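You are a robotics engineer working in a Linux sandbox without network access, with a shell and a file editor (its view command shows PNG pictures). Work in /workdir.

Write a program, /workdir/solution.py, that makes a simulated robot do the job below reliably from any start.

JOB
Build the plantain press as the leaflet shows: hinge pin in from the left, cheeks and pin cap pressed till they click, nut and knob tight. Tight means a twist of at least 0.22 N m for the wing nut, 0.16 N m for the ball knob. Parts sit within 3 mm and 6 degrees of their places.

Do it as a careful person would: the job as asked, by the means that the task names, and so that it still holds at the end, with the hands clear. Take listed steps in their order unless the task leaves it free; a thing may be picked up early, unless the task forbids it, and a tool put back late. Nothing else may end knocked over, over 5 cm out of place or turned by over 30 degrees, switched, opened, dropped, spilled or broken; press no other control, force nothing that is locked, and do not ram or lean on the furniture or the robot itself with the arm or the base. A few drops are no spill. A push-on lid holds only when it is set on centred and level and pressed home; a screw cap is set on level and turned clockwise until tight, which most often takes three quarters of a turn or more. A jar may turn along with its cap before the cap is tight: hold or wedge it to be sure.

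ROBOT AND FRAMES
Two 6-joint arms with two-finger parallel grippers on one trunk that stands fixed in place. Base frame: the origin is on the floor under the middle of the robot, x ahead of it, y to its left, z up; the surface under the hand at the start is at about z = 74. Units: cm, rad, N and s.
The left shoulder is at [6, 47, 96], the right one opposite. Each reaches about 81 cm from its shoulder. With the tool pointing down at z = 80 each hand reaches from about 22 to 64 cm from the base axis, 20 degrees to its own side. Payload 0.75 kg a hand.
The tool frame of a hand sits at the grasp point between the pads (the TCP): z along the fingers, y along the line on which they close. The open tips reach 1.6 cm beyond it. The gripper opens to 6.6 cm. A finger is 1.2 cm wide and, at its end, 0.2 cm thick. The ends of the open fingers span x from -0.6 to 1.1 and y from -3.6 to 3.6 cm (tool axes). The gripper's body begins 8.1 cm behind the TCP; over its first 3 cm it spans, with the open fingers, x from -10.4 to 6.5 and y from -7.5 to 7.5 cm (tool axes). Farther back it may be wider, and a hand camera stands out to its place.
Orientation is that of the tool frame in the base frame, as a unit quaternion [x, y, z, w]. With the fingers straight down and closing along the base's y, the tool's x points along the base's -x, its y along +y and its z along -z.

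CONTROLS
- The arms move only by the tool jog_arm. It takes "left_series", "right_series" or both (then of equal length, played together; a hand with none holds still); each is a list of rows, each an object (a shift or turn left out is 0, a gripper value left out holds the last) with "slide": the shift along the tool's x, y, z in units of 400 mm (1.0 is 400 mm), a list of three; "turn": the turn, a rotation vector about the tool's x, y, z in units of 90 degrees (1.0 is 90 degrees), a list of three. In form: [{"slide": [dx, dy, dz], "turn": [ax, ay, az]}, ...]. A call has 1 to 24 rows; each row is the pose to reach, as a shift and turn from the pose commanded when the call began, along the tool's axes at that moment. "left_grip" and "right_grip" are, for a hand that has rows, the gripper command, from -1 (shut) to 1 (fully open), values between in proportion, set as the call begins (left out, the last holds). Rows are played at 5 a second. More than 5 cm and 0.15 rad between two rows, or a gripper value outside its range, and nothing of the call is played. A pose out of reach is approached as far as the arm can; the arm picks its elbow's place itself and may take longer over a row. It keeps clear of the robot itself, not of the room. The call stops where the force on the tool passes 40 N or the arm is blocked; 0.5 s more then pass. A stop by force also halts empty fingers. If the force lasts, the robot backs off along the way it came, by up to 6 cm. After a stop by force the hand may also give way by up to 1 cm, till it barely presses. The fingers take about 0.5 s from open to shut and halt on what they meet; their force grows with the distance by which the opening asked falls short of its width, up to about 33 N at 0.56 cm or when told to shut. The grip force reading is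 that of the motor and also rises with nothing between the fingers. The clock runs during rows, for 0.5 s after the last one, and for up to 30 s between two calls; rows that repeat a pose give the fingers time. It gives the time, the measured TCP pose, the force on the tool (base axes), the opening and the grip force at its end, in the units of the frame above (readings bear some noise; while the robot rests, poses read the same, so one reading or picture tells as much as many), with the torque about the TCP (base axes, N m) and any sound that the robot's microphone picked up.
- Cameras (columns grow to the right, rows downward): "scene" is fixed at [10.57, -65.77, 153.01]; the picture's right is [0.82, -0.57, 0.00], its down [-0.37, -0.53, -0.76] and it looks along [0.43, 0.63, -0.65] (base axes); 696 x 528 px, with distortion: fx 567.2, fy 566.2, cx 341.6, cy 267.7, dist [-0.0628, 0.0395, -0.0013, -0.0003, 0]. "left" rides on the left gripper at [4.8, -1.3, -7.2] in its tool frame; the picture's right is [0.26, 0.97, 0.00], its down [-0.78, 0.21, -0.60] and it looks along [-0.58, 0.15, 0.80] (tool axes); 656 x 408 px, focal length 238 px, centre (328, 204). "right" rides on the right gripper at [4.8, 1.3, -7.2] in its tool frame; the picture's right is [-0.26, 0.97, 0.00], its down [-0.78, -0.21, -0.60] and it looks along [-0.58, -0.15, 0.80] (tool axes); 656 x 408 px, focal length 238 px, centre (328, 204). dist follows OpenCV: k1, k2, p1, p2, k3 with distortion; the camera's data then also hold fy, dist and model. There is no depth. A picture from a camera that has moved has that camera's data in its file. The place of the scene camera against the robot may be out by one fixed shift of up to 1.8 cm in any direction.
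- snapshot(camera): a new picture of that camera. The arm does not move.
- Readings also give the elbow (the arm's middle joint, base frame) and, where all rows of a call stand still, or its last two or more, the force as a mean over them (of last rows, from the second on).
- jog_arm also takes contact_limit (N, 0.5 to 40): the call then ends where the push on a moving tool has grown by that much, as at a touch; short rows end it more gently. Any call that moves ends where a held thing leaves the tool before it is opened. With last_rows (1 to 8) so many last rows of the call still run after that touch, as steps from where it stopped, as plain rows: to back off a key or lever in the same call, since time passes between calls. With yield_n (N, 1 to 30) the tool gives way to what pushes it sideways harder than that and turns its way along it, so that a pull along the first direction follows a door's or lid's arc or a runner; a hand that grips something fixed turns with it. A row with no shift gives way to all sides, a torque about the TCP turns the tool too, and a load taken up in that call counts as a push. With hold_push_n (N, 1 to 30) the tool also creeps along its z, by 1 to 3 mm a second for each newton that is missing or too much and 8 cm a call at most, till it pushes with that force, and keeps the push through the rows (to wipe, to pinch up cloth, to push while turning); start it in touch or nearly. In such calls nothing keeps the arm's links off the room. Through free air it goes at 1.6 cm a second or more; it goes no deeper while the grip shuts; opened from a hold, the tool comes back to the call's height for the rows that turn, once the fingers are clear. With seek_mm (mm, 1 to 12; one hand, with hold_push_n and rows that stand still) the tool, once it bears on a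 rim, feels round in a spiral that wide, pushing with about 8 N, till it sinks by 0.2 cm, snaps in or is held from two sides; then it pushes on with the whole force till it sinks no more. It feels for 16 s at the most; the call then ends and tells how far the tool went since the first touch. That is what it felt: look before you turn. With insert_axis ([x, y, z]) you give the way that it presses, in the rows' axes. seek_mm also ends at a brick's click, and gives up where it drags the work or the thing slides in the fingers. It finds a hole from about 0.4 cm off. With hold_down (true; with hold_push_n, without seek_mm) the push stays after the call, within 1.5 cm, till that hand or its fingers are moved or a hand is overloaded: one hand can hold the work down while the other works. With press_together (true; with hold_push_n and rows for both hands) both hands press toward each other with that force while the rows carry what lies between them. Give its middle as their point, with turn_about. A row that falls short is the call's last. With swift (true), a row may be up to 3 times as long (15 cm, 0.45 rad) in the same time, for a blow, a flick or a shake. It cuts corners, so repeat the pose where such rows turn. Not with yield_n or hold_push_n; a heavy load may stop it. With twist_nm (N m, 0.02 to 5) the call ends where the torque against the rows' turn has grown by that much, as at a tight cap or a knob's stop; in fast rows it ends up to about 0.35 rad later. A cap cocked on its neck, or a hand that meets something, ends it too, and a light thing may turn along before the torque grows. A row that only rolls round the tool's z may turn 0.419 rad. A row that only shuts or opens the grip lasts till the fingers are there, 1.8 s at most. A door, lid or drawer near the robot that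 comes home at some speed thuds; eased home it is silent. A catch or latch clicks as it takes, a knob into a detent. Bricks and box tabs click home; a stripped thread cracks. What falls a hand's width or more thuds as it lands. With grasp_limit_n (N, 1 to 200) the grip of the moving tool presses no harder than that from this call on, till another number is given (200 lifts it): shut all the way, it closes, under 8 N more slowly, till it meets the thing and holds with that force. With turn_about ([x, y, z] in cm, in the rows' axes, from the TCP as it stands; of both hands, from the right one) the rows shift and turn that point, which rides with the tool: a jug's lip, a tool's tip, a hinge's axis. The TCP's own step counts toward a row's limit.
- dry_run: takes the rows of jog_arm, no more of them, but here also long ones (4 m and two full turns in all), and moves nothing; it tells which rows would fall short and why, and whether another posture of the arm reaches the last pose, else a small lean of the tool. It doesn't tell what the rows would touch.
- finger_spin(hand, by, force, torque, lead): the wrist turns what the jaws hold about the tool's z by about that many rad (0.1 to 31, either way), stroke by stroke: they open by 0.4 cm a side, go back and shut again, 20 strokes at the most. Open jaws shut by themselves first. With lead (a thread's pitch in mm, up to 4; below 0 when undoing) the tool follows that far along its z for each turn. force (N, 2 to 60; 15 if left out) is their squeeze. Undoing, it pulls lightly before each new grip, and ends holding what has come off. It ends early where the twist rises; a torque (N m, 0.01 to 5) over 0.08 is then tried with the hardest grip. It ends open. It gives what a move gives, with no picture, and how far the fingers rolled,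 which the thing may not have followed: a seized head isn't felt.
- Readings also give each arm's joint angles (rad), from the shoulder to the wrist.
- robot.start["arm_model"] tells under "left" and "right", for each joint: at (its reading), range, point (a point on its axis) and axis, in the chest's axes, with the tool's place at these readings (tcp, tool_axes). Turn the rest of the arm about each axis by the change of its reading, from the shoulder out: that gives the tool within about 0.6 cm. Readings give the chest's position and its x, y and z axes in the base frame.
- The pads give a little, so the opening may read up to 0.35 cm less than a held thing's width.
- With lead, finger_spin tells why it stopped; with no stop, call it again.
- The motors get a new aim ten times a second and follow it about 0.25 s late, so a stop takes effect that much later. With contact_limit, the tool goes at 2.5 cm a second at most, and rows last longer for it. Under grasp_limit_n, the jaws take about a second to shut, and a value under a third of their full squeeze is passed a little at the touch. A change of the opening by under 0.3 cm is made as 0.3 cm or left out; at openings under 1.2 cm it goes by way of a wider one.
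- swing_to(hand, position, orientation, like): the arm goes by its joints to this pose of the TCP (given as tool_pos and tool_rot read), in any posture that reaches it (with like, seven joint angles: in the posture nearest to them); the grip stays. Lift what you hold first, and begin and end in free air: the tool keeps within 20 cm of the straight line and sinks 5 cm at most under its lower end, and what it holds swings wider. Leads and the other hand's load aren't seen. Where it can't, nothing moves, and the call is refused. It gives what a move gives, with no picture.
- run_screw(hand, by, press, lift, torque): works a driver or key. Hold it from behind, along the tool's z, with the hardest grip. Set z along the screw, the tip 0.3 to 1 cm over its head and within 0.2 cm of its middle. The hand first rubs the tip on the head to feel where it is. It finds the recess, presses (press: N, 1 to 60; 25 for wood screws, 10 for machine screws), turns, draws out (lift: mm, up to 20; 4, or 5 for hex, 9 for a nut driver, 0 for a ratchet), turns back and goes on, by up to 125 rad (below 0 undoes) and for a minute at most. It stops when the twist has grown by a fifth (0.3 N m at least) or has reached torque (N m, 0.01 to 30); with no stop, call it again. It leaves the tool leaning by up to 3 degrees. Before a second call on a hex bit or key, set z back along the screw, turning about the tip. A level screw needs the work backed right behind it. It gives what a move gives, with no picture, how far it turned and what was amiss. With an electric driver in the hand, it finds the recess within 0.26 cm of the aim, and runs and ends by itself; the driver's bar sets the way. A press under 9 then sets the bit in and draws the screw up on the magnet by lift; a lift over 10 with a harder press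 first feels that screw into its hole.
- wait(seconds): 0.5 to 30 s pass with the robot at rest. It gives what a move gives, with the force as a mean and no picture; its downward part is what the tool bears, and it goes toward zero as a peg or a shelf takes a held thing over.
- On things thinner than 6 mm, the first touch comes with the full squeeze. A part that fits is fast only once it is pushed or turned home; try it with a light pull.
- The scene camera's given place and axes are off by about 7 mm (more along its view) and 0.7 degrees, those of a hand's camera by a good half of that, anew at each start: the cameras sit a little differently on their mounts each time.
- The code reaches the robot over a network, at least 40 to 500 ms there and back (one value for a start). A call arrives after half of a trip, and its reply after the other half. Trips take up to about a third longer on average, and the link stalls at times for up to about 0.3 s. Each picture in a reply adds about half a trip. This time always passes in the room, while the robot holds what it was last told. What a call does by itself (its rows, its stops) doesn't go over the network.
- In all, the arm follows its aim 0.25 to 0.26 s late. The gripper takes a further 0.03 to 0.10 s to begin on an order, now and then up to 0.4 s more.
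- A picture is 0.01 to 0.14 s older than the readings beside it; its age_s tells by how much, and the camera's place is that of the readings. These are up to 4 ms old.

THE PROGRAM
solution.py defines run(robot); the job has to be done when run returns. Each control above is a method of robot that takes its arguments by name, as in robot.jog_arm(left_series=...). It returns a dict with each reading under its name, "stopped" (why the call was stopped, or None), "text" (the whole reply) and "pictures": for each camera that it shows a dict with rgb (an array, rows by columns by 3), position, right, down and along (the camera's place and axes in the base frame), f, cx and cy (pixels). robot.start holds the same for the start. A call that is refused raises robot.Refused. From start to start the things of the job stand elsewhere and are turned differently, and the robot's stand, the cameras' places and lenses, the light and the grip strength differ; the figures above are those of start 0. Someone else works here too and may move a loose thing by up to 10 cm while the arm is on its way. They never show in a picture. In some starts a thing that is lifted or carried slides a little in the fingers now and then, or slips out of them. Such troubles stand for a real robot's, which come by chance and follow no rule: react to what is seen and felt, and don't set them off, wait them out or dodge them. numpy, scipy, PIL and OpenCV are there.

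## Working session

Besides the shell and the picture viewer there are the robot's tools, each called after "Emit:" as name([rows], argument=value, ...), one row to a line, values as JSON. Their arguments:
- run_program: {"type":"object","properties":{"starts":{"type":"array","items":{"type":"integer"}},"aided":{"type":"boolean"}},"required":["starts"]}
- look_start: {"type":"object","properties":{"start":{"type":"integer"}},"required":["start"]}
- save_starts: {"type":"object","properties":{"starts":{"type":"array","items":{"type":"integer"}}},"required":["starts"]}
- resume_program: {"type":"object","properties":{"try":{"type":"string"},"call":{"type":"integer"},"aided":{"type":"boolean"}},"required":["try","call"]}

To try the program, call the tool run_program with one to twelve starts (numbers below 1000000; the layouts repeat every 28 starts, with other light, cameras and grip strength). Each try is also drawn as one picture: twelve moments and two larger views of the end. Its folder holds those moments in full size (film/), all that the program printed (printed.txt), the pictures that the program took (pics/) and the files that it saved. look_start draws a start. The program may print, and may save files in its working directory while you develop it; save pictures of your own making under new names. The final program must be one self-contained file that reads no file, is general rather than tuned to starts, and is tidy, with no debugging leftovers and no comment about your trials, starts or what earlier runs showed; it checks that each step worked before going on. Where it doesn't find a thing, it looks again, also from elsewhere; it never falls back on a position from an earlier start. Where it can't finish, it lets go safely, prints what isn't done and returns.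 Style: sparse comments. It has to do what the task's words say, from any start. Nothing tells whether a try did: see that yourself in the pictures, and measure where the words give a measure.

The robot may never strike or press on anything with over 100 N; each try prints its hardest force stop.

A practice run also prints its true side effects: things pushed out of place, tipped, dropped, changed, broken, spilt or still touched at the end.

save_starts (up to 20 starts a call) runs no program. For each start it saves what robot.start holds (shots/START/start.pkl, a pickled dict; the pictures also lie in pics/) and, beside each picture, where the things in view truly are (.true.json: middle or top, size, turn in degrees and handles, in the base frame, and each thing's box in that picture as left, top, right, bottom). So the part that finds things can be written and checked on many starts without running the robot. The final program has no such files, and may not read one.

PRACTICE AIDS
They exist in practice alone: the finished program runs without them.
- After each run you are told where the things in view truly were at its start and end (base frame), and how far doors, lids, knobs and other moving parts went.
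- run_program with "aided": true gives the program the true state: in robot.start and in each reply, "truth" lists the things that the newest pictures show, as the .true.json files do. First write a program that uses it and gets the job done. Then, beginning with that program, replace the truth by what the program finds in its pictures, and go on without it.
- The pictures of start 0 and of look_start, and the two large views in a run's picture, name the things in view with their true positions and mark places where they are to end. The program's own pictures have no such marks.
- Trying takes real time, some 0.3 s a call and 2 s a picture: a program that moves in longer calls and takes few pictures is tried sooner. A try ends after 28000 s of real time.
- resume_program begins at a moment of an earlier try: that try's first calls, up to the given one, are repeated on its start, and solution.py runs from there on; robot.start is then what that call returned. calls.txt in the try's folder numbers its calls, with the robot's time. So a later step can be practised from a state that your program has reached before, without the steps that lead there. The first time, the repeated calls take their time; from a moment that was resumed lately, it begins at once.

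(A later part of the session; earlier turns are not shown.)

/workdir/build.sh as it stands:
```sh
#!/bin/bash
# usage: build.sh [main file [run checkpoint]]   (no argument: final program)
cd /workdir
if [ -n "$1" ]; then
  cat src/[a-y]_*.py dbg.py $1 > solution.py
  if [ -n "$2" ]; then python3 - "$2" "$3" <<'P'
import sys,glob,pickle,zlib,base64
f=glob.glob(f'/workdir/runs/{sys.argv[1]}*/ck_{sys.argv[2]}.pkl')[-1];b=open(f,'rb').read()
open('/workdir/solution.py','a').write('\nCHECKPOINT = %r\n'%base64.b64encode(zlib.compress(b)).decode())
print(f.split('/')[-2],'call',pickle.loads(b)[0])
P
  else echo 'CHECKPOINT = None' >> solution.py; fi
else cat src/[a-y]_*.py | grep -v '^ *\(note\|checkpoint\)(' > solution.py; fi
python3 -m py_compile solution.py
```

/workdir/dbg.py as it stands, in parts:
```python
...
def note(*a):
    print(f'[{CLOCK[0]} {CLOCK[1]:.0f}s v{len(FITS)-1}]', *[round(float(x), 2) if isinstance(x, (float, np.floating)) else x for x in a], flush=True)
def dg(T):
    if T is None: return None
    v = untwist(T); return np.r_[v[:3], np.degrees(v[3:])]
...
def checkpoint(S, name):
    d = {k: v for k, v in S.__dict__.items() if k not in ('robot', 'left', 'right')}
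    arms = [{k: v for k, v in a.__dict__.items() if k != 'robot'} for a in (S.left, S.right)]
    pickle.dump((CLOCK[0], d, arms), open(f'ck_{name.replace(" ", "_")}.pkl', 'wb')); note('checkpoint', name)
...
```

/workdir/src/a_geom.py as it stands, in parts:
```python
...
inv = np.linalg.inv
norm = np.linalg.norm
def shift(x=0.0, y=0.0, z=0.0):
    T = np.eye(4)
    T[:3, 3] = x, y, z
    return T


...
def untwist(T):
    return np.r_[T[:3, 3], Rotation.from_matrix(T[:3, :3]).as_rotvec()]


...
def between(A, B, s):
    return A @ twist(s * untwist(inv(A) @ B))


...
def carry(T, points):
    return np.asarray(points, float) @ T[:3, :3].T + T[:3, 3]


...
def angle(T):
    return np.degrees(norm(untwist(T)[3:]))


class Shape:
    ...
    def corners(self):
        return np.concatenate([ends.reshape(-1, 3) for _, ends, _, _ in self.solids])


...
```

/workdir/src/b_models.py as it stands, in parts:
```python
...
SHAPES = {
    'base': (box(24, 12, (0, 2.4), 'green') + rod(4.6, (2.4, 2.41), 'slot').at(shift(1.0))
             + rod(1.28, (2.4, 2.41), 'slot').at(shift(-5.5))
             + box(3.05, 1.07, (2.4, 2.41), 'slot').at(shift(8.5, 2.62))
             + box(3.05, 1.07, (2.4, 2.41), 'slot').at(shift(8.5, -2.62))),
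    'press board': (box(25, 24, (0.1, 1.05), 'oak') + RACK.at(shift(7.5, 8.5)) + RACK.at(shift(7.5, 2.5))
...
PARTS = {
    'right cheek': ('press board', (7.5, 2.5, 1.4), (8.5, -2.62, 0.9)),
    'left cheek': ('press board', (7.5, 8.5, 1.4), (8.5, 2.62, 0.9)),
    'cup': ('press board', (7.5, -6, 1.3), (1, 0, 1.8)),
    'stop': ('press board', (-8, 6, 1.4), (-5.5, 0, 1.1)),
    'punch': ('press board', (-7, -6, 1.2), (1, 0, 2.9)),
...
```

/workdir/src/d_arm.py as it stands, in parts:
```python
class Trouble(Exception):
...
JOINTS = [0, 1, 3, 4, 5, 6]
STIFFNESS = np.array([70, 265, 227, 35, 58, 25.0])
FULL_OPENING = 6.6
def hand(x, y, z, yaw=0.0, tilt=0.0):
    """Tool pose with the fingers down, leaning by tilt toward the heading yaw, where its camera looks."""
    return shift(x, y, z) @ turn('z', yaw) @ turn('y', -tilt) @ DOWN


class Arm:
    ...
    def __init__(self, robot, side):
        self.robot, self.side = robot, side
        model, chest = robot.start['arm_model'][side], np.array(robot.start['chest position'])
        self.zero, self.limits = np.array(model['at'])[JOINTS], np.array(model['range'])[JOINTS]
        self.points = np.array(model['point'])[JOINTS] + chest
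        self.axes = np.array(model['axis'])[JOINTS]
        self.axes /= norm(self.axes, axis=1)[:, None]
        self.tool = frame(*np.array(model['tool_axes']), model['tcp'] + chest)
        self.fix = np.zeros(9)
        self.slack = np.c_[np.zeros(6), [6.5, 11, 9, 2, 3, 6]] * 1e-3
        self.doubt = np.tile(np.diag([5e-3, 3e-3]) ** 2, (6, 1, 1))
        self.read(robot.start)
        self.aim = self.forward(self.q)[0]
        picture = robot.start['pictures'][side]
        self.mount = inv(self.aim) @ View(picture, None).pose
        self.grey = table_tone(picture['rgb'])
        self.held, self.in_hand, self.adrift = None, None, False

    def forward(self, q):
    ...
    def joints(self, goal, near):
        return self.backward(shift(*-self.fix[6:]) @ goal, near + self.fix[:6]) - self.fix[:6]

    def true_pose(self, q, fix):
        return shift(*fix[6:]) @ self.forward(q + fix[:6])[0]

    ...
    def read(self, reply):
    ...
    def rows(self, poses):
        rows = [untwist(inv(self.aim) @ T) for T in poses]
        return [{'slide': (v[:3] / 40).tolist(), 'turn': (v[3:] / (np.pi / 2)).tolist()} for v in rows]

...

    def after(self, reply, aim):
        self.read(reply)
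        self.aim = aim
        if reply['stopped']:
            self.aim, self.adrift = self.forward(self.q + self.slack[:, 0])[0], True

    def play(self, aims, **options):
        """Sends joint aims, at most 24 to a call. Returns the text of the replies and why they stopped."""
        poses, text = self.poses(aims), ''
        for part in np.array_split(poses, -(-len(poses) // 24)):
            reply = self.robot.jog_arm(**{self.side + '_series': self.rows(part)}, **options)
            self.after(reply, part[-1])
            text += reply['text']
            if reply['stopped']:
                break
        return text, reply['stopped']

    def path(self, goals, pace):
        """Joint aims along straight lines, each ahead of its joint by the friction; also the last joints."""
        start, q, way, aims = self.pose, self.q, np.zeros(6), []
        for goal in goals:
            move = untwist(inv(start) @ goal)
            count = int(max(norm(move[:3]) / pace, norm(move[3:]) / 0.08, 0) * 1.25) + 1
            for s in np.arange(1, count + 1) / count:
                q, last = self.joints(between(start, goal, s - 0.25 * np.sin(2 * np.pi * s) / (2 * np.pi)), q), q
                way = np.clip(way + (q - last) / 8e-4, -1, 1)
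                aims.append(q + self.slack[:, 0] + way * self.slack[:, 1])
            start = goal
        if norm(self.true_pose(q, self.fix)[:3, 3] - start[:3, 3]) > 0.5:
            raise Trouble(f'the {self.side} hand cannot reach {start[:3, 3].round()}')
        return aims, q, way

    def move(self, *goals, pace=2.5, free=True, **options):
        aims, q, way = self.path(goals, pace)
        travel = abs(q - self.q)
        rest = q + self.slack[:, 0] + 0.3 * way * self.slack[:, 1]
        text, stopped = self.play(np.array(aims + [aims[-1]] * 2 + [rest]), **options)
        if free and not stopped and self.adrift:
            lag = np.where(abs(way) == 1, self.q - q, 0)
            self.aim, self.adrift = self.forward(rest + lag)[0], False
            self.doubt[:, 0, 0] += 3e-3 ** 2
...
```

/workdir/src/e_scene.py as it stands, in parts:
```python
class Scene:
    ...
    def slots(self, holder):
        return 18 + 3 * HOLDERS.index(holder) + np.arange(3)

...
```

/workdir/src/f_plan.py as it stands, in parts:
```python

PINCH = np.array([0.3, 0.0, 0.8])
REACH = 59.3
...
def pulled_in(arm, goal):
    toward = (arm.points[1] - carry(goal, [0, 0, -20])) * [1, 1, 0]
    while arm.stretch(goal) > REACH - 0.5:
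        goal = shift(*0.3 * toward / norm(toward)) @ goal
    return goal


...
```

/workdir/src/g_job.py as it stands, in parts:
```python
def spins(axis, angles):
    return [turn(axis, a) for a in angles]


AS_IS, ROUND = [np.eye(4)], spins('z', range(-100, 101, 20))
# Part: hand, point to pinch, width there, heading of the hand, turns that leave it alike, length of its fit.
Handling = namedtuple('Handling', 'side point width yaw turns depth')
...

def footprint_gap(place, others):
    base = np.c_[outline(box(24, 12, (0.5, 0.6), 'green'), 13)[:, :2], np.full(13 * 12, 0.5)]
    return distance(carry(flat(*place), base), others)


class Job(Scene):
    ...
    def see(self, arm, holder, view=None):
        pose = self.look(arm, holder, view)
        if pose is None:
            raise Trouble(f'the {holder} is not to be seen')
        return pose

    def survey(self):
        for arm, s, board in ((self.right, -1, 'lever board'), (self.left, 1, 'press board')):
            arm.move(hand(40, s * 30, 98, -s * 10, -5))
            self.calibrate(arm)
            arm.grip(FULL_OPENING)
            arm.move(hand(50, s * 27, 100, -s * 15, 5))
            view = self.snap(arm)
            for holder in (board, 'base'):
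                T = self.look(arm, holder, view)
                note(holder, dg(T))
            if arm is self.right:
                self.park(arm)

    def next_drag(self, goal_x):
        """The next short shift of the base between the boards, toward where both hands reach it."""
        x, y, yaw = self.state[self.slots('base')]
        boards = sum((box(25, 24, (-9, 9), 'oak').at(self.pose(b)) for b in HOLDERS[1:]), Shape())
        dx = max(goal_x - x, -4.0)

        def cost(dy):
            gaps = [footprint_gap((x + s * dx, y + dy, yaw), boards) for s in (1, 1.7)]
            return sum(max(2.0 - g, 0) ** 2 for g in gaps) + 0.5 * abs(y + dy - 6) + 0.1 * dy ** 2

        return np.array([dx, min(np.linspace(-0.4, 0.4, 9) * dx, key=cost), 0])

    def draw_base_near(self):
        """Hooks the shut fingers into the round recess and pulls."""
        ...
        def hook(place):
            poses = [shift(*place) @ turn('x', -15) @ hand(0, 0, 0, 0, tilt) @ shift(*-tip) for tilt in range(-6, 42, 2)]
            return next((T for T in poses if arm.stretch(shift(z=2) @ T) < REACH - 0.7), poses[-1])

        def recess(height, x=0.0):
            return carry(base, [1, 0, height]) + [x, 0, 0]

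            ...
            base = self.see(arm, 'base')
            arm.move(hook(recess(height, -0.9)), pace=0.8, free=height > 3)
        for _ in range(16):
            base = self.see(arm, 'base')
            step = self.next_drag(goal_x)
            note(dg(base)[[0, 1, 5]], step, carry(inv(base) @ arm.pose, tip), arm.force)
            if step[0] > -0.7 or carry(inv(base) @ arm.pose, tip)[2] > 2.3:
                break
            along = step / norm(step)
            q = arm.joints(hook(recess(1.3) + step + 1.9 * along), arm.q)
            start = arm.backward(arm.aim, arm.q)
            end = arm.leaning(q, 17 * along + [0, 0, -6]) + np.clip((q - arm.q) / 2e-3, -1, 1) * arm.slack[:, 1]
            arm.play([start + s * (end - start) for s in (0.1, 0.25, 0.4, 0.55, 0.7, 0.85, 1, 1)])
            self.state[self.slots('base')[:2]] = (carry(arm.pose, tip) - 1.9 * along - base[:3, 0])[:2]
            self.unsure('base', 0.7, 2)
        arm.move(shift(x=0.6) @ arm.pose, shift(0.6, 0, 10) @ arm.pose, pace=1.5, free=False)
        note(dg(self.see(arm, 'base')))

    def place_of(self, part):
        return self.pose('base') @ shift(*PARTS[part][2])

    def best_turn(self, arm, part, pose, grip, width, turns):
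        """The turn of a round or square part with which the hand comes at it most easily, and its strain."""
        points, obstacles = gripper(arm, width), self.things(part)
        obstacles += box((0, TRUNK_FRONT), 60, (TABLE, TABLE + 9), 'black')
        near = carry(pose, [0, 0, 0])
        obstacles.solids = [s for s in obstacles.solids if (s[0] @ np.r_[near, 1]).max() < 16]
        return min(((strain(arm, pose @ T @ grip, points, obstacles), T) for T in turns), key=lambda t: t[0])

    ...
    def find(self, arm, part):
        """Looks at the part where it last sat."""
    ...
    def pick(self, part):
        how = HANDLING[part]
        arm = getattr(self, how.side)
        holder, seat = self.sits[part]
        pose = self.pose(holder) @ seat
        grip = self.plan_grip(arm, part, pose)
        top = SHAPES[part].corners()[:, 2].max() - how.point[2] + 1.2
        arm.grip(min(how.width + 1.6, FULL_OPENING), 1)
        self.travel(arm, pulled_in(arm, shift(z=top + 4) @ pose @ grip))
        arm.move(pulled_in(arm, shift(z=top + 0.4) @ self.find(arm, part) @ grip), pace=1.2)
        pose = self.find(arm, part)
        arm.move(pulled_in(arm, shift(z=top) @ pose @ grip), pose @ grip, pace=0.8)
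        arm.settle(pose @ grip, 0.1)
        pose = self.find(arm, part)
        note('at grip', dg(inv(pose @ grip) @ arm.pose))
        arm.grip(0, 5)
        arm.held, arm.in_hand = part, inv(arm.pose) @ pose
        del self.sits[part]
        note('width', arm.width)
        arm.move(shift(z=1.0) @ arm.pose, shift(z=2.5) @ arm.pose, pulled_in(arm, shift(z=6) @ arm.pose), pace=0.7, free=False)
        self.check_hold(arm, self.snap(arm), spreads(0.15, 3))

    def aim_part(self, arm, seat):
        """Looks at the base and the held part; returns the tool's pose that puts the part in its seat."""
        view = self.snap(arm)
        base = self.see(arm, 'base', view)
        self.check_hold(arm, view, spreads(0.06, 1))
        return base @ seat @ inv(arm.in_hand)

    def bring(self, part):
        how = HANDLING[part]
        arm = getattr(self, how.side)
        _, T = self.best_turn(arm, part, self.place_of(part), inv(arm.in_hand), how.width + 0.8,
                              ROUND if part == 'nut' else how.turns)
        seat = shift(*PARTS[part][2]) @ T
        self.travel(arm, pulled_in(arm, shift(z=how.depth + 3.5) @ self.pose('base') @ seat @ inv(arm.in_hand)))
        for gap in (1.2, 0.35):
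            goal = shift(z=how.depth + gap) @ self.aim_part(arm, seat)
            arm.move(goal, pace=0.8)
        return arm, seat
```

```bash
cd /workdir
python3 - <<'EOF'
s=open('src/d_arm.py').read()
s=s.replace("""        self.slack = np.c_[np.zeros(6), [6.5, 11, 9, 2, 3, 6]] * 1e-3
        self.doubt = np.tile(np.diag([5e-3, 3e-3]) ** 2, (6, 1, 1))""","""        self.slack = np.c_[[0, -18, -8, 0, 0, 0], [5.5, 13, 7, 2, 2.5, 5]] * 1e-3
        self.doubt = np.array([np.diag([3e-3 + 0.3 * abs(sag), 0.2 * band]) ** 2 for sag, band in self.slack])""")
s=s.replace("self.held, self.in_hand, self.adrift = None, None, False","self.held, self.in_hand, self.heard = None, None, ''")
a=s.index('    def after(self');
s=s[:a]+'''    def after(self, reply, aim):
        self.read(reply)
        self.aim = self.forward(self.q)[0] if reply['stopped'] else aim
        self.heard += ' '.join(line for line in reply['text'].splitlines() if line.startswith('heard'))
        return reply['stopped']

    def take_over(self):
        """Makes the commanded pose a known one; rows count from it."""
        aim = self.forward(self.q + self.slack[:, 0])[0]
        self.after(self.robot.swing_to(hand=self.side, position=aim[:3, 3].tolist(),
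                                       orientation=Rotation.from_matrix(aim[:3, :3]).as_quat().tolist()), aim)

    def play(self, aims, **options):
        """Sends joint aims, at most 24 to a call. Returns why they were stopped, or None."""
        poses = self.poses(aims)
        for part in np.array_split(poses, -(-len(poses) // 24)):
            stopped = self.after(self.robot.jog_arm(**{self.side + '_series': self.rows(part)}, **options), part[-1])
            if stopped:
                return stopped

    def path(self, goals, pace):
        """Joint aims along straight lines, each ahead of its joint by the friction; also the last joints."""
        start, q, way, aims = self.pose, self.q, np.zeros(6), []
        for goal in goals:
            move = untwist(inv(start) @ goal)
            count = int(max(norm(move[:3]) / pace, norm(move[3:]) / 0.08, 0) * 1.25) + 1
            for s in np.arange(1, count + 1) / count:
                q, last = self.joints(between(start, goal, s - 0.25 * np.sin(2 * np.pi * s) / (2 * np.pi)), q), q
                way = np.clip(way + (q - last) / 1.5e-3, -1, 1)
                aims.append(q + self.slack[:, 0] + way * self.slack[:, 1])
            start = goal
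        if norm(self.true_pose(q, self.fix)[:3, 3] - start[:3, 3]) > 0.5:
            raise Trouble(f'the {self.side} hand cannot reach {start[:3, 3].round()}')
        return aims, q, way

    def learn(self, q, way, travel, noise):
        """Updates each joint's sag and friction from how far it fell short of q."""
        self.doubt[:, 0, 0] += (2e-4 + min(travel, 0.7) * np.array([1, 5, 3, 2, 2, 1]) * 1e-3) ** 2
        self.doubt[:, 1, 1] += (0.02 * self.slack[:, 1]) ** 2
        for j in np.flatnonzero(abs(way) == 1):
            h = np.array([1, way[j]])
            gain = self.doubt[j] @ h / (h @ self.doubt[j] @ h + noise ** 2)
            self.slack[j] += gain * np.clip(q[j] - self.q[j], -0.015, 0.015)
            self.doubt[j] -= np.outer(gain, h @ self.doubt[j])

    def move(self, *goals, pace=2.5, free=True, **options):
        aims, q, way = self.path(goals, pace)
        travel = abs(q - self.q).max()
        rest = q + self.slack[:, 0] + 0.3 * way * self.slack[:, 1]
        stopped = self.play(aims + [aims[-1], rest], **options)
        if free and not stopped:
            self.learn(q, way, travel, 2.5e-3 if pace < 1.3 else 5e-3)
        return stopped

    def fine_step(self, point, step):
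        """Turns of the shoulder and the wrist that shift this point of the tool; the other joints stay stuck."""
        T, jacobian = self.forward(self.q + self.fix[:6])
        jacobian = (jacobian[:3] + np.cross(jacobian[3:].T, T[:3, :3] @ point).T)[:, FINE_JOINTS]
        change = np.zeros(6)
        change[FINE_JOINTS] = np.linalg.solve(jacobian.T @ jacobian + 4 * np.eye(3), jacobian.T @ step)
        return change

    def nudge(self, point, place):
        change = self.fine_step(point, place - carry(self.pose, point))
        lead, still = np.where(abs(change) > 8e-4, np.sign(change), 0) * self.slack[:, 1], self.q + self.slack[:, 0]
        count = 2 + int(abs(change).max() / 6e-3)
        aims = [still + lead + change * s / count for s in range(1, count + 1)]
        return self.play(aims + [aims[-1], aims[-1] - 0.7 * lead])

    def settle(self, goal, point, way, within):
        """Brings a point of the tool to its place, most exactly across the direction way."""
        place = carry(goal, point)
        for _ in range(6):
            miss = place - carry(self.pose, point)
            if norm(miss) > 0.35 or angle(inv(goal) @ self.pose) > 1.0:
                self.move(goal, pace=0.5)
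            elif norm(miss - 0.6 * (miss @ way) * way) > within:
                self.nudge(point, place)
            else:
                break

    def leaning(self, q, force):
        """Joint aims that press with this force (base axes) on what holds the tool at q."""
        push = self.forward(q)[1][:3].T @ force / 100 / STIFFNESS
        return q + self.slack[:, 0] + push

    def stir(self, point, place, way, force, radius):
        """Presses lightly along way while a point of the tool circles about a place."""
        across = np.linalg.svd(way[None])[2][1:]
        off = across.T @ across @ (place - carry(self.pose, point))
        start = self.leaning(self.q, force * way)
        start += np.clip((start - self.q - self.slack[:, 0]) / 2e-3, -1, 1) * self.slack[:, 1]
        circles = [radius * (0.3 + 0.7 * s) * np.array([np.cos(19 * s), np.sin(19 * s)]) for s in np.linspace(0, 1, 21)]
        return self.play([start + self.fine_step(point, off + c @ across) for c in circles] + [start, start])

    def grip(self, opening, rows=4, **options):
        options[self.side + '_grip'] = float(np.clip(2 * opening / FULL_OPENING - 1, -1, 1))
        return self.play([self.q + self.slack[:, 0]] * rows, **options)
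'''
s=s.replace("STIFFNESS =","FINE_JOINTS = [1, 3, 4]\nSTIFFNESS =",1)
open('src/d_arm.py','w').write(s)
s=open('src/f_plan.py').read()
s=s.replace("PINCH = np.array([0.3, 0.0, 0.8])","PINCH = np.array([0.33, 0.0, 1.2])\nFINGERTIP = np.array([0.34, 0.0, 1.52])\nDOWNWARD = np.array([0.0, 0.0, -1.0])")
open('src/f_plan.py','w').write(s)
EOF
python3 - <<'EOF'
s=open('/workdir/src/g_job.py').read()
a=s.index('# Part: hand');b=s.index('def footprint_gap')
s=s[:a]+'''# Part: hand, point to pinch, width there, heading of the hand, turns that leave it alike, its leading point,
# the way it goes in and how far from its seat it may catch on a rim.
Handling = namedtuple('Handling', 'side point width yaw turns tip way rims')
HANDLING = {
    'right cheek': Handling('left', (0, 0, 5.0), 1.4, 0, AS_IS, (0, 0, 0), DOWNWARD, [1.5]),
    'left cheek': Handling('left', (0, 0, 5.0), 1.4, 0, AS_IS, (0, 0, 0), DOWNWARD, [1.5]),
    'cup': Handling('left', (0, 0, 1.5), 5.8, 0, ROUND, (0, 0, 0), DOWNWARD, [0.6]),
    'stop': Handling('left', (0, 0, 2.9), 2.2, 0, ROUND, (0, 0, 0), DOWNWARD, [1.3]),
    'punch': Handling('left', (0, 0, 3.75), 1.2, 0, spins('z', (0, -90)), (0, 0, 0), DOWNWARD, [1.5]),
    'lever': Handling('right', (-2.6, 0, 0.9), 3.6, 0, AS_IS, (0, 0, 0), DOWNWARD, [4.3, 3.0, 1.75]),
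    'pin': Handling('left', (0, 0.8, -0.1), 1.8, -90, spins('y', range(-30, 31, 10)), (0, -7.9, 0), (0, -1, 0),
                    [7.9, 6.4, 2.7]),
    'cap': Handling('right', (0, -1.05, -0.1), 2.0, 90, spins('y', range(-30, 31, 10)), (0, 0, 0), (0, 1, 0), [1.3]),
    'washer': Handling('right', (0, 0, 0.25), 2.7, 0, ROUND, (0, 0, 0), DOWNWARD, [2.1]),
    'nut': Handling('right', (0, 0, 1.45), 4.1, 0, spins('z', (0, 180)), (0, 0, 0), DOWNWARD, [1.6]),
    'knob': Handling('right', (0, 0, 2.9), 3.7, 0, ROUND, (0, 0, 0), DOWNWARD, [1.6]),
}


'''+s[b:]
s=s.replace("""            arm.move(hand(40, s * 30, 98, -s * 10, -5))""","""            arm.take_over()
            arm.move(hand(40, s * 30, 98, -s * 10, -5))""")
a=s.index("            along = step / norm(step)");b=s.index("            self.state[self.slots('base')[:2]]")
s=s[:a]+'''            along, q = step / norm(step), arm.q
            end = arm.joints(hook(recess(1.3) + step + 1.9 * along), q)
            lead, pull = np.clip((end - q) / 2e-3, -1, 1) * arm.slack[:, 1], 16 * along + [0, 0, -6]
            arm.play([arm.leaning(q + s * (end - q), k * pull) + lead
                      for s, k in ((0, 0.4), (0.1, 0.8), (0.3, 1), (0.5, 1), (0.7, 1), (0.9, 1), (1, 1), (1, 0.8), (0.9, 0.4))])
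'''+s[b:]
s=s.replace("dx = max(goal_x - x, -4.0)","dx = max(goal_x - x, -5.0)")
s=s.replace("arm.settle(pose @ grip, 0.1)","arm.settle(pose @ grip, PINCH, DOWNWARD, 0.09)")
s=s.replace("- how.point[2] + 1.2","- how.point[2] + 1.0")
a=s.index("    def bring(self")
s=s[:a]+'''    def insert(self, part, short=0.0):
        """Carries the held part over and feeds it in, up to a distance short of its seat."""
        how = HANDLING[part]
        arm = getattr(self, how.side)
        _, T = self.best_turn(arm, part, self.place_of(part), inv(arm.in_hand), how.width + 0.8,
                              ROUND if part == 'nut' else how.turns)
        seat, way = shift(*PARTS[part][2]) @ T, self.pose('base')[:3, :3] @ how.way

        def back(distance):
            return shift(*-distance * way) @ goal

        def tip():
            return carry(arm.in_hand, how.tip)

        def to_go():
            return (carry(goal, tip()) - carry(arm.pose, tip())) @ way

        def err():
            return dg(inv(goal @ arm.in_hand @ shift(*how.tip)) @ arm.pose @ arm.in_hand @ shift(*how.tip))

        goal = self.pose('base') @ seat @ inv(arm.in_hand)
        self.travel(arm, pulled_in(arm, shift(z=2) @ back(how.rims[0] + 1.5)))
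        goal = self.aim_part(arm, seat)
        arm.move(back(how.rims[0] + 1.0), pace=0.8)
        for rim in how.rims:
            for attempt in range(8):
                goal = self.aim_part(arm, seat)
                arm.move(back(rim + 0.3), pace=0.4, free=rim == how.rims[0] and not attempt)
                goal = self.aim_part(arm, seat)
                arm.settle(back(rim + 0.25), tip(), way, 0.05)
                note('over', rim, err())
                if abs(way[2]) > 0.5:
                    arm.nudge(tip(), carry(back(rim - 0.35), tip()))
                else:
                    arm.move(back(rim - 0.4), pace=0.2, free=False)
                note('probe', err(), arm.force)
                if to_go() > rim - 0.2:
                    arm.stir(tip(), carry(goal, tip()), way, 2, 0.3)
                    note('stir', err(), arm.force)
                if to_go() < rim - 0.2:
                    break
                arm.move(shift(*-0.5 * way) @ arm.pose, pace=0.4, free=False)
            else:
                raise Trouble(f'the {part} does not go in')
        goal = self.aim_part(arm, seat)
        arm.move(back(short - 0.1), pace=0.3, free=False)
        note('down', err(), arm.force)
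        goal = self.aim_part(arm, seat)
        note('seen', err())
        return arm

    def let_go(self, arm):
        part, pose = arm.held, arm.pose @ arm.in_hand
        arm.grip(min(arm.width + 1.0, FULL_OPENING))
        arm.held, self.sits[part] = None, ('base', inv(self.pose('base')) @ pose)
        clear = carry(pose, SHAPES[part].corners())[:, 2].max() - carry(arm.pose, FINGERTIP)[2]
        arm.move(pulled_in(arm, shift(z=clear + 1.5) @ arm.pose), pace=0.8)
        self.find(arm, part)

    def press_cheek(self, part):
        arm = self.left
        arm.grip(0)
        top = self.see(arm, 'base') @ shift(*PARTS[part][2]) @ shift(z=8.0) @ hand(0, 0, 0) @ shift(*-FINGERTIP)
        arm.move(shift(z=0.5) @ top, pace=0.5)
        arm.settle(shift(z=0.5) @ top, FINGERTIP, DOWNWARD, 0.1)
        arm.move(top, pace=0.2, free=False)
        q = arm.q
        for force in range(16, 70, 8):
            if 'snap' in arm.heard or arm.play([arm.leaning(q, k * force * DOWNWARD) for k in (0.8, 0.9, 1, 1)]):
                break
            note('press', force, arm.force, dg(inv(top) @ arm.pose))
        arm.move(shift(z=2) @ top, pace=1.0)
'''
open('/workdir/src/g_job.py','w').write(s)
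EOF
cat > m2.py <<'EOF'
def main(robot):
    S=Job(robot);S.survey()
    S.draw_base_near();checkpoint(S,'drag')
    for p in ('right cheek','left cheek','cup','stop','punch'):
        S.left.heard=''
        S.pick(p);arm=S.insert(p,.2*('cheek' in p));S.let_go(arm)
        if 'cheek' in p:S.press_cheek(p)
        note(arm.slack.T*1e3);checkpoint(S,p)
EOF
./build.sh m2.py
```

```text
(no output)
```

Emit:
run_program(starts=[0])

```text
start 0: the program ran to its end; ended at 5 s after 2 calls; force stops 0; side effects: none; picture: runs/022_start0/film.png
truly, at the start (base frame, cm): press base middle [58.1, 11.1, 75.2], turned -87.0 degrees; lever stop middle [44.3, 41.8, 77.7], turned -89.0 degrees; cup mould middle [60.1, 30.2, 76.6], turned -89.0 degrees; punch middle [45.6, 29.9, 78.8], turned -89.0 degrees; press lever middle [48.5, -17.2, 78.1], turned -92.0 degrees; hinge pin middle [51.8, 38.9, 76.8], turned 1.0 degrees; thick washer middle [41.1, -8.4, 76.3], turned -92.0 degrees; hinge cheek middle [59.8, 44.7, 79.4], turned -89.0 degrees; hinge cheek middle [59.9, 38.7, 79.4], turned -89.0 degrees; pin cap middle [41.3, -1.9, 76.2], turned -2.0 degrees; wing nut middle [49.3, -3.7, 76.3], turned -92.0 degrees; ball knob middle [56.7, -5.4, 77.7], turned -92.0 degrees; press board middle [52.5, 36.0, 75.4], turned -89.0 degrees; lever board middle [49.1, -9.7, 75.4], turned -92.0 degrees
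truly, at the end (base frame, cm): press base middle [58.1, 11.1, 75.2], turned -87.0 degrees; lever stop middle [44.3, 41.8, 77.7], turned -89.0 degrees; cup mould middle [60.1, 30.2, 76.6], turned -89.0 degrees; punch middle [45.6, 29.9, 78.8], turned -89.0 degrees; press lever middle [48.5, -17.2, 78.1], turned -92.0 degrees; hinge pin middle [51.8, 38.9, 76.8], turned 1.0 degrees; thick washer middle [41.1, -8.4, 76.3], turned -92.0 degrees; hinge cheek middle [59.8, 44.7, 79.4], turned -89.0 degrees; hinge cheek middle [59.9, 38.7, 79.4], turned -89.0 degrees; pin cap middle [41.3, -1.9, 76.2], turned -2.0 degrees; wing nut middle [49.3, -3.7, 76.3], turned -92.0 degrees; press board middle [52.5, 36.0, 75.4], turned -89.0 degrees; lever board middle [49.1, -9.7, 75.4], turned -92.0 degrees; press leaflet middle [79.0, -27.6, 87.3], turned -87.0 degrees
Traceback (most recent call last):
  File "solution.py", line 1018, in run
    try: main(Spy(robot))
         ~~~~^^^^^^^^^^^^
  File "solution.py", line 1022, in main
    S=Job(robot);S.survey()
                 ~~~~~~~~^^
  File "solution.py", line 768, in survey
    arm.move(hand(40, s * 30, 98, -s * 10, -5))
    ~~~~~~~~^^^^^^^^^^^^^^^^^^^^^^^^^^^^^^^^^^^
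  File "solution.py", line 502, in move
    stopped = self.play(aims + [aims[-1], rest], **options)
  File "solution.py", line 985, in play_
    LOG.append(dict(side=self.side, call=CLOCK[0], clock=CLOCK[1], q0=q, aims=np.array(aims), q=self.q.copy(), held=self.held, o=o, stopped=r[1], raw={k:v for k,v in self.robot.last.items() if k.startswith(self.side)}, force=self.force, moment=self.moment, J=self.forward(self.q)[1], slack=self.slack.copy()))
                                                                                                                                            ~^^^
TypeError: 'NoneType' object is not subscriptable
```

```bash
cd /workdir && ls && cat build.sh && cat dbg.py && cat m2.py && wc -l src/*.py
```

```text
D.pkl
__pycache__
build.sh
dbg.py
dev.py
fb.py
ff.pkl
ff.py
fitdims.py
fits.pkl
k2.py
k3.py
k4.py
k5.py
kin.py
lay.py
m1.py
m2.py
m3.py
mont.py
pics
runs
shots
show.py
solution.py
src
start0
t1.py
t2.py
t3.py
t4.py
t5.py
tr.py
v
zoom.py
#!/bin/bash
# usage: build.sh [main file [run checkpoint]]   (no argument: final program)
cd /workdir
if [ -n "$1" ]; then
  cat src/[a-y]_*.py dbg.py $1 > solution.py
  if [ -n "$2" ]; then python3 - "$2" "$3" <<'P'
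import sys,glob,pickle,zlib,base64
f=glob.glob(f'/workdir/runs/{sys.argv[1]}*/ck_{sys.argv[2]}.pkl')[-1];b=open(f,'rb').read()
open('/workdir/solution.py','a').write('\nCHECKPOINT = %r\n'%base64.b64encode(zlib.compress(b)).decode())
print(f.split('/')[-2],'call',pickle.loads(b)[0])
P
  else echo 'CHECKPOINT = None' >> solution.py; fi
else cat src/[a-y]_*.py | grep -v '^ *\(note\|checkpoint\)(' > solution.py; fi
python3 -m py_compile solution.py

# ---- development hooks ----
import pickle, time, traceback, base64, zlib
np.set_printoptions(precision=2, suppress=True, linewidth=170)
FITS, CLOCK, NSNAP, LOG = [], [0, 0], [0], []
_fit, _snap, _play = View.fit, Scene.snap, Arm.play
def fit_(self, shape, prior, spread, others, reach, start=None, step=4):
    r = _fit(self, shape, prior, spread, others, reach, start, step)
    if shape.solids[0][3] != 'finger':
        self.fits.append((shape.solids, prior, spread, others.solids, reach, r[0], r[1]))
        self.fits[:] = self.fits[-6:]
    return r
def snap_(self, arm):
    v = _snap(self, arm); v.fits = []
    FITS.append(dict(call=CLOCK[0], side=arm.side, rgb=v.rgb, grey=v.grey, fits=v.fits, mount=arm.mount, width=arm.width, pose=arm.pose, held=arm.held))
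    return v
def play_(self, aims, **o):
    q = self.q.copy(); r = _play(self, aims, **o)
    LOG.append(dict(side=self.side, call=CLOCK[0], clock=CLOCK[1], q0=q, aims=np.array(aims), q=self.q.copy(), held=self.held, o=o, stopped=r[1], raw={k:v for k,v in self.robot.last.items() if k.startswith(self.side)}, force=self.force, moment=self.moment, J=self.forward(self.q)[1], slack=self.slack.copy()))
    return r
View.fit, Scene.snap, Arm.play = fit_, snap_, play_
def note(*a):
    print(f'[{CLOCK[0]} {CLOCK[1]:.0f}s v{len(FITS)-1}]', *[round(float(x), 2) if isinstance(x, (float, np.floating)) else x for x in a], flush=True)
def dg(T):
    if T is None: return None
    v = untwist(T); return np.r_[v[:3], np.degrees(v[3:])]
class Spy:
    def __init__(s, r): s.r = r; s.start = r.start; s.Refused = r.Refused; s.last = r.start
    def __getattr__(s, n):
        def f(**k):
            out = getattr(s.r, n)(**k); CLOCK[0] += 1; CLOCK[1] = out.get('clock', CLOCK[1])
            if 'clock' in out: s.last = out
            extra = [l for l in out['text'].split('\n') if l and not l.startswith(('clock', 'left_', 'right_', 'chest', 'left joints', 'right joints', 'taken', 'stops so far'))]
            if extra: note('ROBOT', n, extra)
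            return out
        return f
def checkpoint(S, name):
    d = {k: v for k, v in S.__dict__.items() if k not in ('robot', 'left', 'right')}
    arms = [{k: v for k, v in a.__dict__.items() if k != 'robot'} for a in (S.left, S.right)]
    pickle.dump((CLOCK[0], d, arms), open(f'ck_{name.replace(" ", "_")}.pkl', 'wb')); note('checkpoint', name)
def restore(robot, cls):
    CLOCK[0], d, arms = pickle.loads(zlib.decompress(base64.b64decode(CHECKPOINT)))
    S = cls.__new__(cls); S.__dict__.update(d); S.robot = robot
    S.left, S.right = Arm.__new__(Arm), Arm.__new__(Arm)
    for a, d in zip((S.left, S.right), arms): a.__dict__.update(d); a.robot = robot
    S.left.fix, S.right.fix = S.state[:9], S.state[9:18]
    return S
def dump():
    for f in FITS: f['rgb'] = cv2.imencode('.png', f['rgb'])[1] if f['rgb'].ndim == 3 else f['rgb']
    pickle.dump(FITS, open('fits.pkl', 'wb')); pickle.dump(LOG, open('log.pkl', 'wb'))
def run(robot):
    try: main(Spy(robot))
    except Exception: traceback.print_exc(file=__import__('sys').stdout)
    finally: dump()
def main(robot):
    S=Job(robot);S.survey()
    S.draw_base_near();checkpoint(S,'drag')
    for p in ('right cheek','left cheek','cup','stop','punch'):
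        S.left.heard=''
        S.pick(p);arm=S.insert(p,.2*('cheek' in p));S.let_go(arm)
        if 'cheek' in p:S.press_cheek(p)
        note(arm.slack.T*1e3);checkpoint(S,p)
  113 src/a_geom.py
   69 src/b_models.py
  176 src/c_vision.py
  192 src/d_arm.py
  116 src/e_scene.py
   53 src/f_plan.py
  247 src/g_job.py
  966 total
```

```bash
cd /workdir && cat src/a_geom.py src/b_models.py
```

```text
"""Builds the plantain press with two arms, guided by the hand cameras.

Every thing is a set of convex solids whose edges are fitted to the pictures. Poses are 4 x 4 matrices, in cm.
"""
from collections import namedtuple

import cv2
import numpy as np
from scipy.spatial import ConvexHull
from scipy.spatial.transform import Rotation

inv = np.linalg.inv
norm = np.linalg.norm


def shift(x=0.0, y=0.0, z=0.0):
    T = np.eye(4)
    T[:3, 3] = x, y, z
    return T


def twist(v):
    T = shift(*v[:3])
    T[:3, :3] = Rotation.from_rotvec(v[3:]).as_matrix()
    return T


def untwist(T):
    return np.r_[T[:3, 3], Rotation.from_matrix(T[:3, :3]).as_rotvec()]


def turn(axis, degrees):
    return twist(np.r_[0, 0, 0, np.radians(degrees) * np.eye(3)['xyz'.index(axis)]])


def frame(x, y, z, origin):
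    T = shift(*origin)
    T[:3, :3] = Rotation.from_matrix(np.stack([x, y, z], 1)).as_matrix()
    return T


def flat(x, y, yaw):
    return shift(x, y, TABLE) @ turn('z', yaw)


def between(A, B, s):
    return A @ twist(s * untwist(inv(A) @ B))


def spreads(lengths, degrees):
    return np.diag(np.r_[np.broadcast_to(lengths, 3), np.radians(np.broadcast_to(degrees, 3))] ** 2)


def carry(T, points):
    return np.asarray(points, float) @ T[:3, :3].T + T[:3, 3]


def heading(T):
    return np.degrees(np.arctan2(T[1, 0] - T[0, 1], T[0, 0] + T[1, 1]))


def angle(T):
    return np.degrees(norm(untwist(T)[3:]))


class Shape:
    """Convex solids, each with its planes, its edges and a colour."""

    def __init__(self, solids=()):
        self.solids = list(solids)

    def __add__(self, other):
        return Shape(self.solids + other.solids)

    def at(self, T):
        back = inv(T)
        return Shape((planes @ back, carry(T, ends), sides, colour) for planes, ends, sides, colour in self.solids)

    def corners(self):
        return np.concatenate([ends.reshape(-1, 3) for _, ends, _, _ in self.solids])


def solid(points, colour):
    hull = ConvexHull(points)
    _, first, face = np.unique(hull.equations.round(4) + 0.0, axis=0, return_index=True, return_inverse=True)
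    ends, sides = [], []
    for i, corners in enumerate(hull.simplices):
        for k, j in enumerate(hull.neighbors[i]):
            if j > i and face[i] != face[j]:
                ends.append(hull.points[np.delete(corners, k)])
                sides.append((face[i], face[j]))
    return Shape([(hull.equations[first], np.array(ends), np.array(sides), colour)])


def box(x, y, z, colour):
    x, y = [(-v / 2, v / 2) if np.isscalar(v) else v for v in (x, y)]
    return solid([(a, b, c) for a in x for b in y for c in z], colour)


def lathe(profile, colour, sides=28):
    a = np.arange(sides) * 2 * np.pi / sides
    grow = 2 / (1 + np.cos(np.pi / sides))
    return solid([(grow * r * np.cos(t), grow * r * np.sin(t), z) for r, z in profile for t in a], colour)


def rod(diameter, z, colour):
    return lathe([(diameter / 2, z[0]), (diameter / 2, z[1])], colour, 28 if diameter > 1.5 else 16)


def ball(diameter, z, colour):
    a = np.linspace(-1.45, 1.45, 13)
    return lathe(zip(diameter / 2 * np.cos(a), z + diameter / 2 * np.sin(a)), colour, 24)


TABLE = 74.0
TRUNK_FRONT = 19.0
ALONG_Y = turn('x', -90)


def finger(side):
    blade = [(x, y, 1.524) for x in (0.825, -0.15) for y in (0, 0.213)]
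    blade += [(1.8, 0.55, -3.94), (-2.72, 0.712, -5.556), (1.824, 2.4, -3.447), (-2, 3, -5.8)]
    knuckle = [(1.756 + 0.974 * np.cos(a), y - 0.097 * np.sin(a), -5.223 + 0.974 * np.sin(a) + 0.099 * y)
               for y in (0.75, 2.637) for a in np.arange(32) * np.pi / 16]
    root = [(x, y, z) for x, z in ((2.4, -5.9), (2.4, -7.0), (-2.4, -5.9), (-2.4, -8.0)) for y in (0.9, 2.7)]
    return [solid(np.multiply(points, [1, side, 1]), 'finger') for points in (blade, knuckle, root)]


FINGERS = finger(-1), finger(1)


def fingers(width, pieces=(0, 1, 2)):
    return sum((FINGERS[k][i].at(shift(0, (k - 0.5) * width)) for k in (0, 1) for i in pieces), Shape())


def wing(side):
    outline = ((0.8, 0.5), (1.6, 0.75), (2.05, 1.4), (1.95, 1.95), (1.6, 2.1), (1.2, 1.9), (0.8, 1.2))
    return solid([(x, side * y, z) for y, z in outline for x in (-0.18, 0.18)], 'steel')


CHEEK = (box(4.4, 1.4, (1.5, 8.0), 'green') + box(2.95, 1.0, (0, 1.5), 'green')
         + rod(0.92, (-0.71, 0.71), 'slot').at(shift(z=6.1) @ ALONG_Y))
RACK = box(5.2, 2.5, (1.0, 2.9), 'oak')
SHAPES = {
    'base': (box(24, 12, (0, 2.4), 'green') + rod(4.6, (2.4, 2.41), 'slot').at(shift(1.0))
             + rod(1.28, (2.4, 2.41), 'slot').at(shift(-5.5))
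             + box(3.05, 1.07, (2.4, 2.41), 'slot').at(shift(8.5, 2.62))
             + box(3.05, 1.07, (2.4, 2.41), 'slot').at(shift(8.5, -2.62))),
    'press board': (box(25, 24, (0.1, 1.05), 'oak') + RACK.at(shift(7.5, 8.5)) + RACK.at(shift(7.5, 2.5))
                    + rod(2.2, (1.0, 2.7), 'oak').at(shift(-8, 6))),
    'lever board': box(25, 24, (0.1, 1.05), 'oak'),
    'right cheek': CHEEK,
    'left cheek': CHEEK,
    'cup': rod(5.8, (0.6, 2.6), 'white') + rod(4.5, (0, 0.6), 'white'),
    'stop': lathe(((1.09, 1.3), (1.09, 4.55), (0.95, 4.7)), 'black') + rod(1.2, (0, 1.3), 'black'),
    'punch': (rod(4.42, (1.45, 3.0), 'beech') + rod(3.4, (0, 1.45), 'beech') + box(1.2, 1.2, (3.0, 4.75), 'steel')
              + rod(0.78, (4.75, 7.25), 'steel')),
    'lever': (box((-13.58, 9.27), 3.59, (0, 2.2), 'beech') + box(1.33, 1.33, (2.2, 2.21), 'bore')
              + rod(0.92, (-1.81, 1.81), 'bore').at(shift(7.5, 0, 1.1) @ ALONG_Y)
              + rod(0.74, (2.2, 3.8), 'steel').at(shift(-11.8))),
    'pin': (rod(0.74, (-7.9, 0), 'steel') + rod(1.75, (0, 1.2), 'steel')).at(ALONG_Y),
    'cap': rod(1.96, (-1.75, 0), 'red').at(ALONG_Y),
    'washer': rod(2.7, (0, 0.5), 'brass') + rod(0.95, (0.5, 0.51), 'bore'),
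    'nut': rod(1.72, (0, 1.25), 'steel') + rod(0.85, (1.25, 1.26), 'bore') + wing(-1) + wing(1),
    'knob': ball(3.7, 3.15, 'black') + lathe(((1.1, 0), (1.2, 1.9)), 'black'),
}
HOLDERS = ['base', 'press board', 'lever board']

# Part: its board, its place on that board, its place on the base.
PARTS = {
    'right cheek': ('press board', (7.5, 2.5, 1.4), (8.5, -2.62, 0.9)),
    'left cheek': ('press board', (7.5, 8.5, 1.4), (8.5, 2.62, 0.9)),
    'cup': ('press board', (7.5, -6, 1.3), (1, 0, 1.8)),
    'stop': ('press board', (-8, 6, 1.4), (-5.5, 0, 1.1)),
    'punch': ('press board', (-7, -6, 1.2), (1, 0, 2.9)),
    'lever': ('lever board', (1.8, -7.5, 2.2), (1, 0, 5.9)),
    'pin': ('press board', (-0.5, 6.27, 2.8), (8.5, 3.32, 7.0)),
    'cap': ('lever board', (-8, 8.4, 2.2), (8.5, -3.32, 7.0)),
    'washer': ('lever board', (-8, 1, 2.12), (1, 0, 8.1)),
    'nut': ('lever board', (0, 6, 1.2), (1, 0, 8.6)),
    'knob': ('lever board', (7.5, 4.5, 1.2), (-10.8, 0, 8.1)),
}
```

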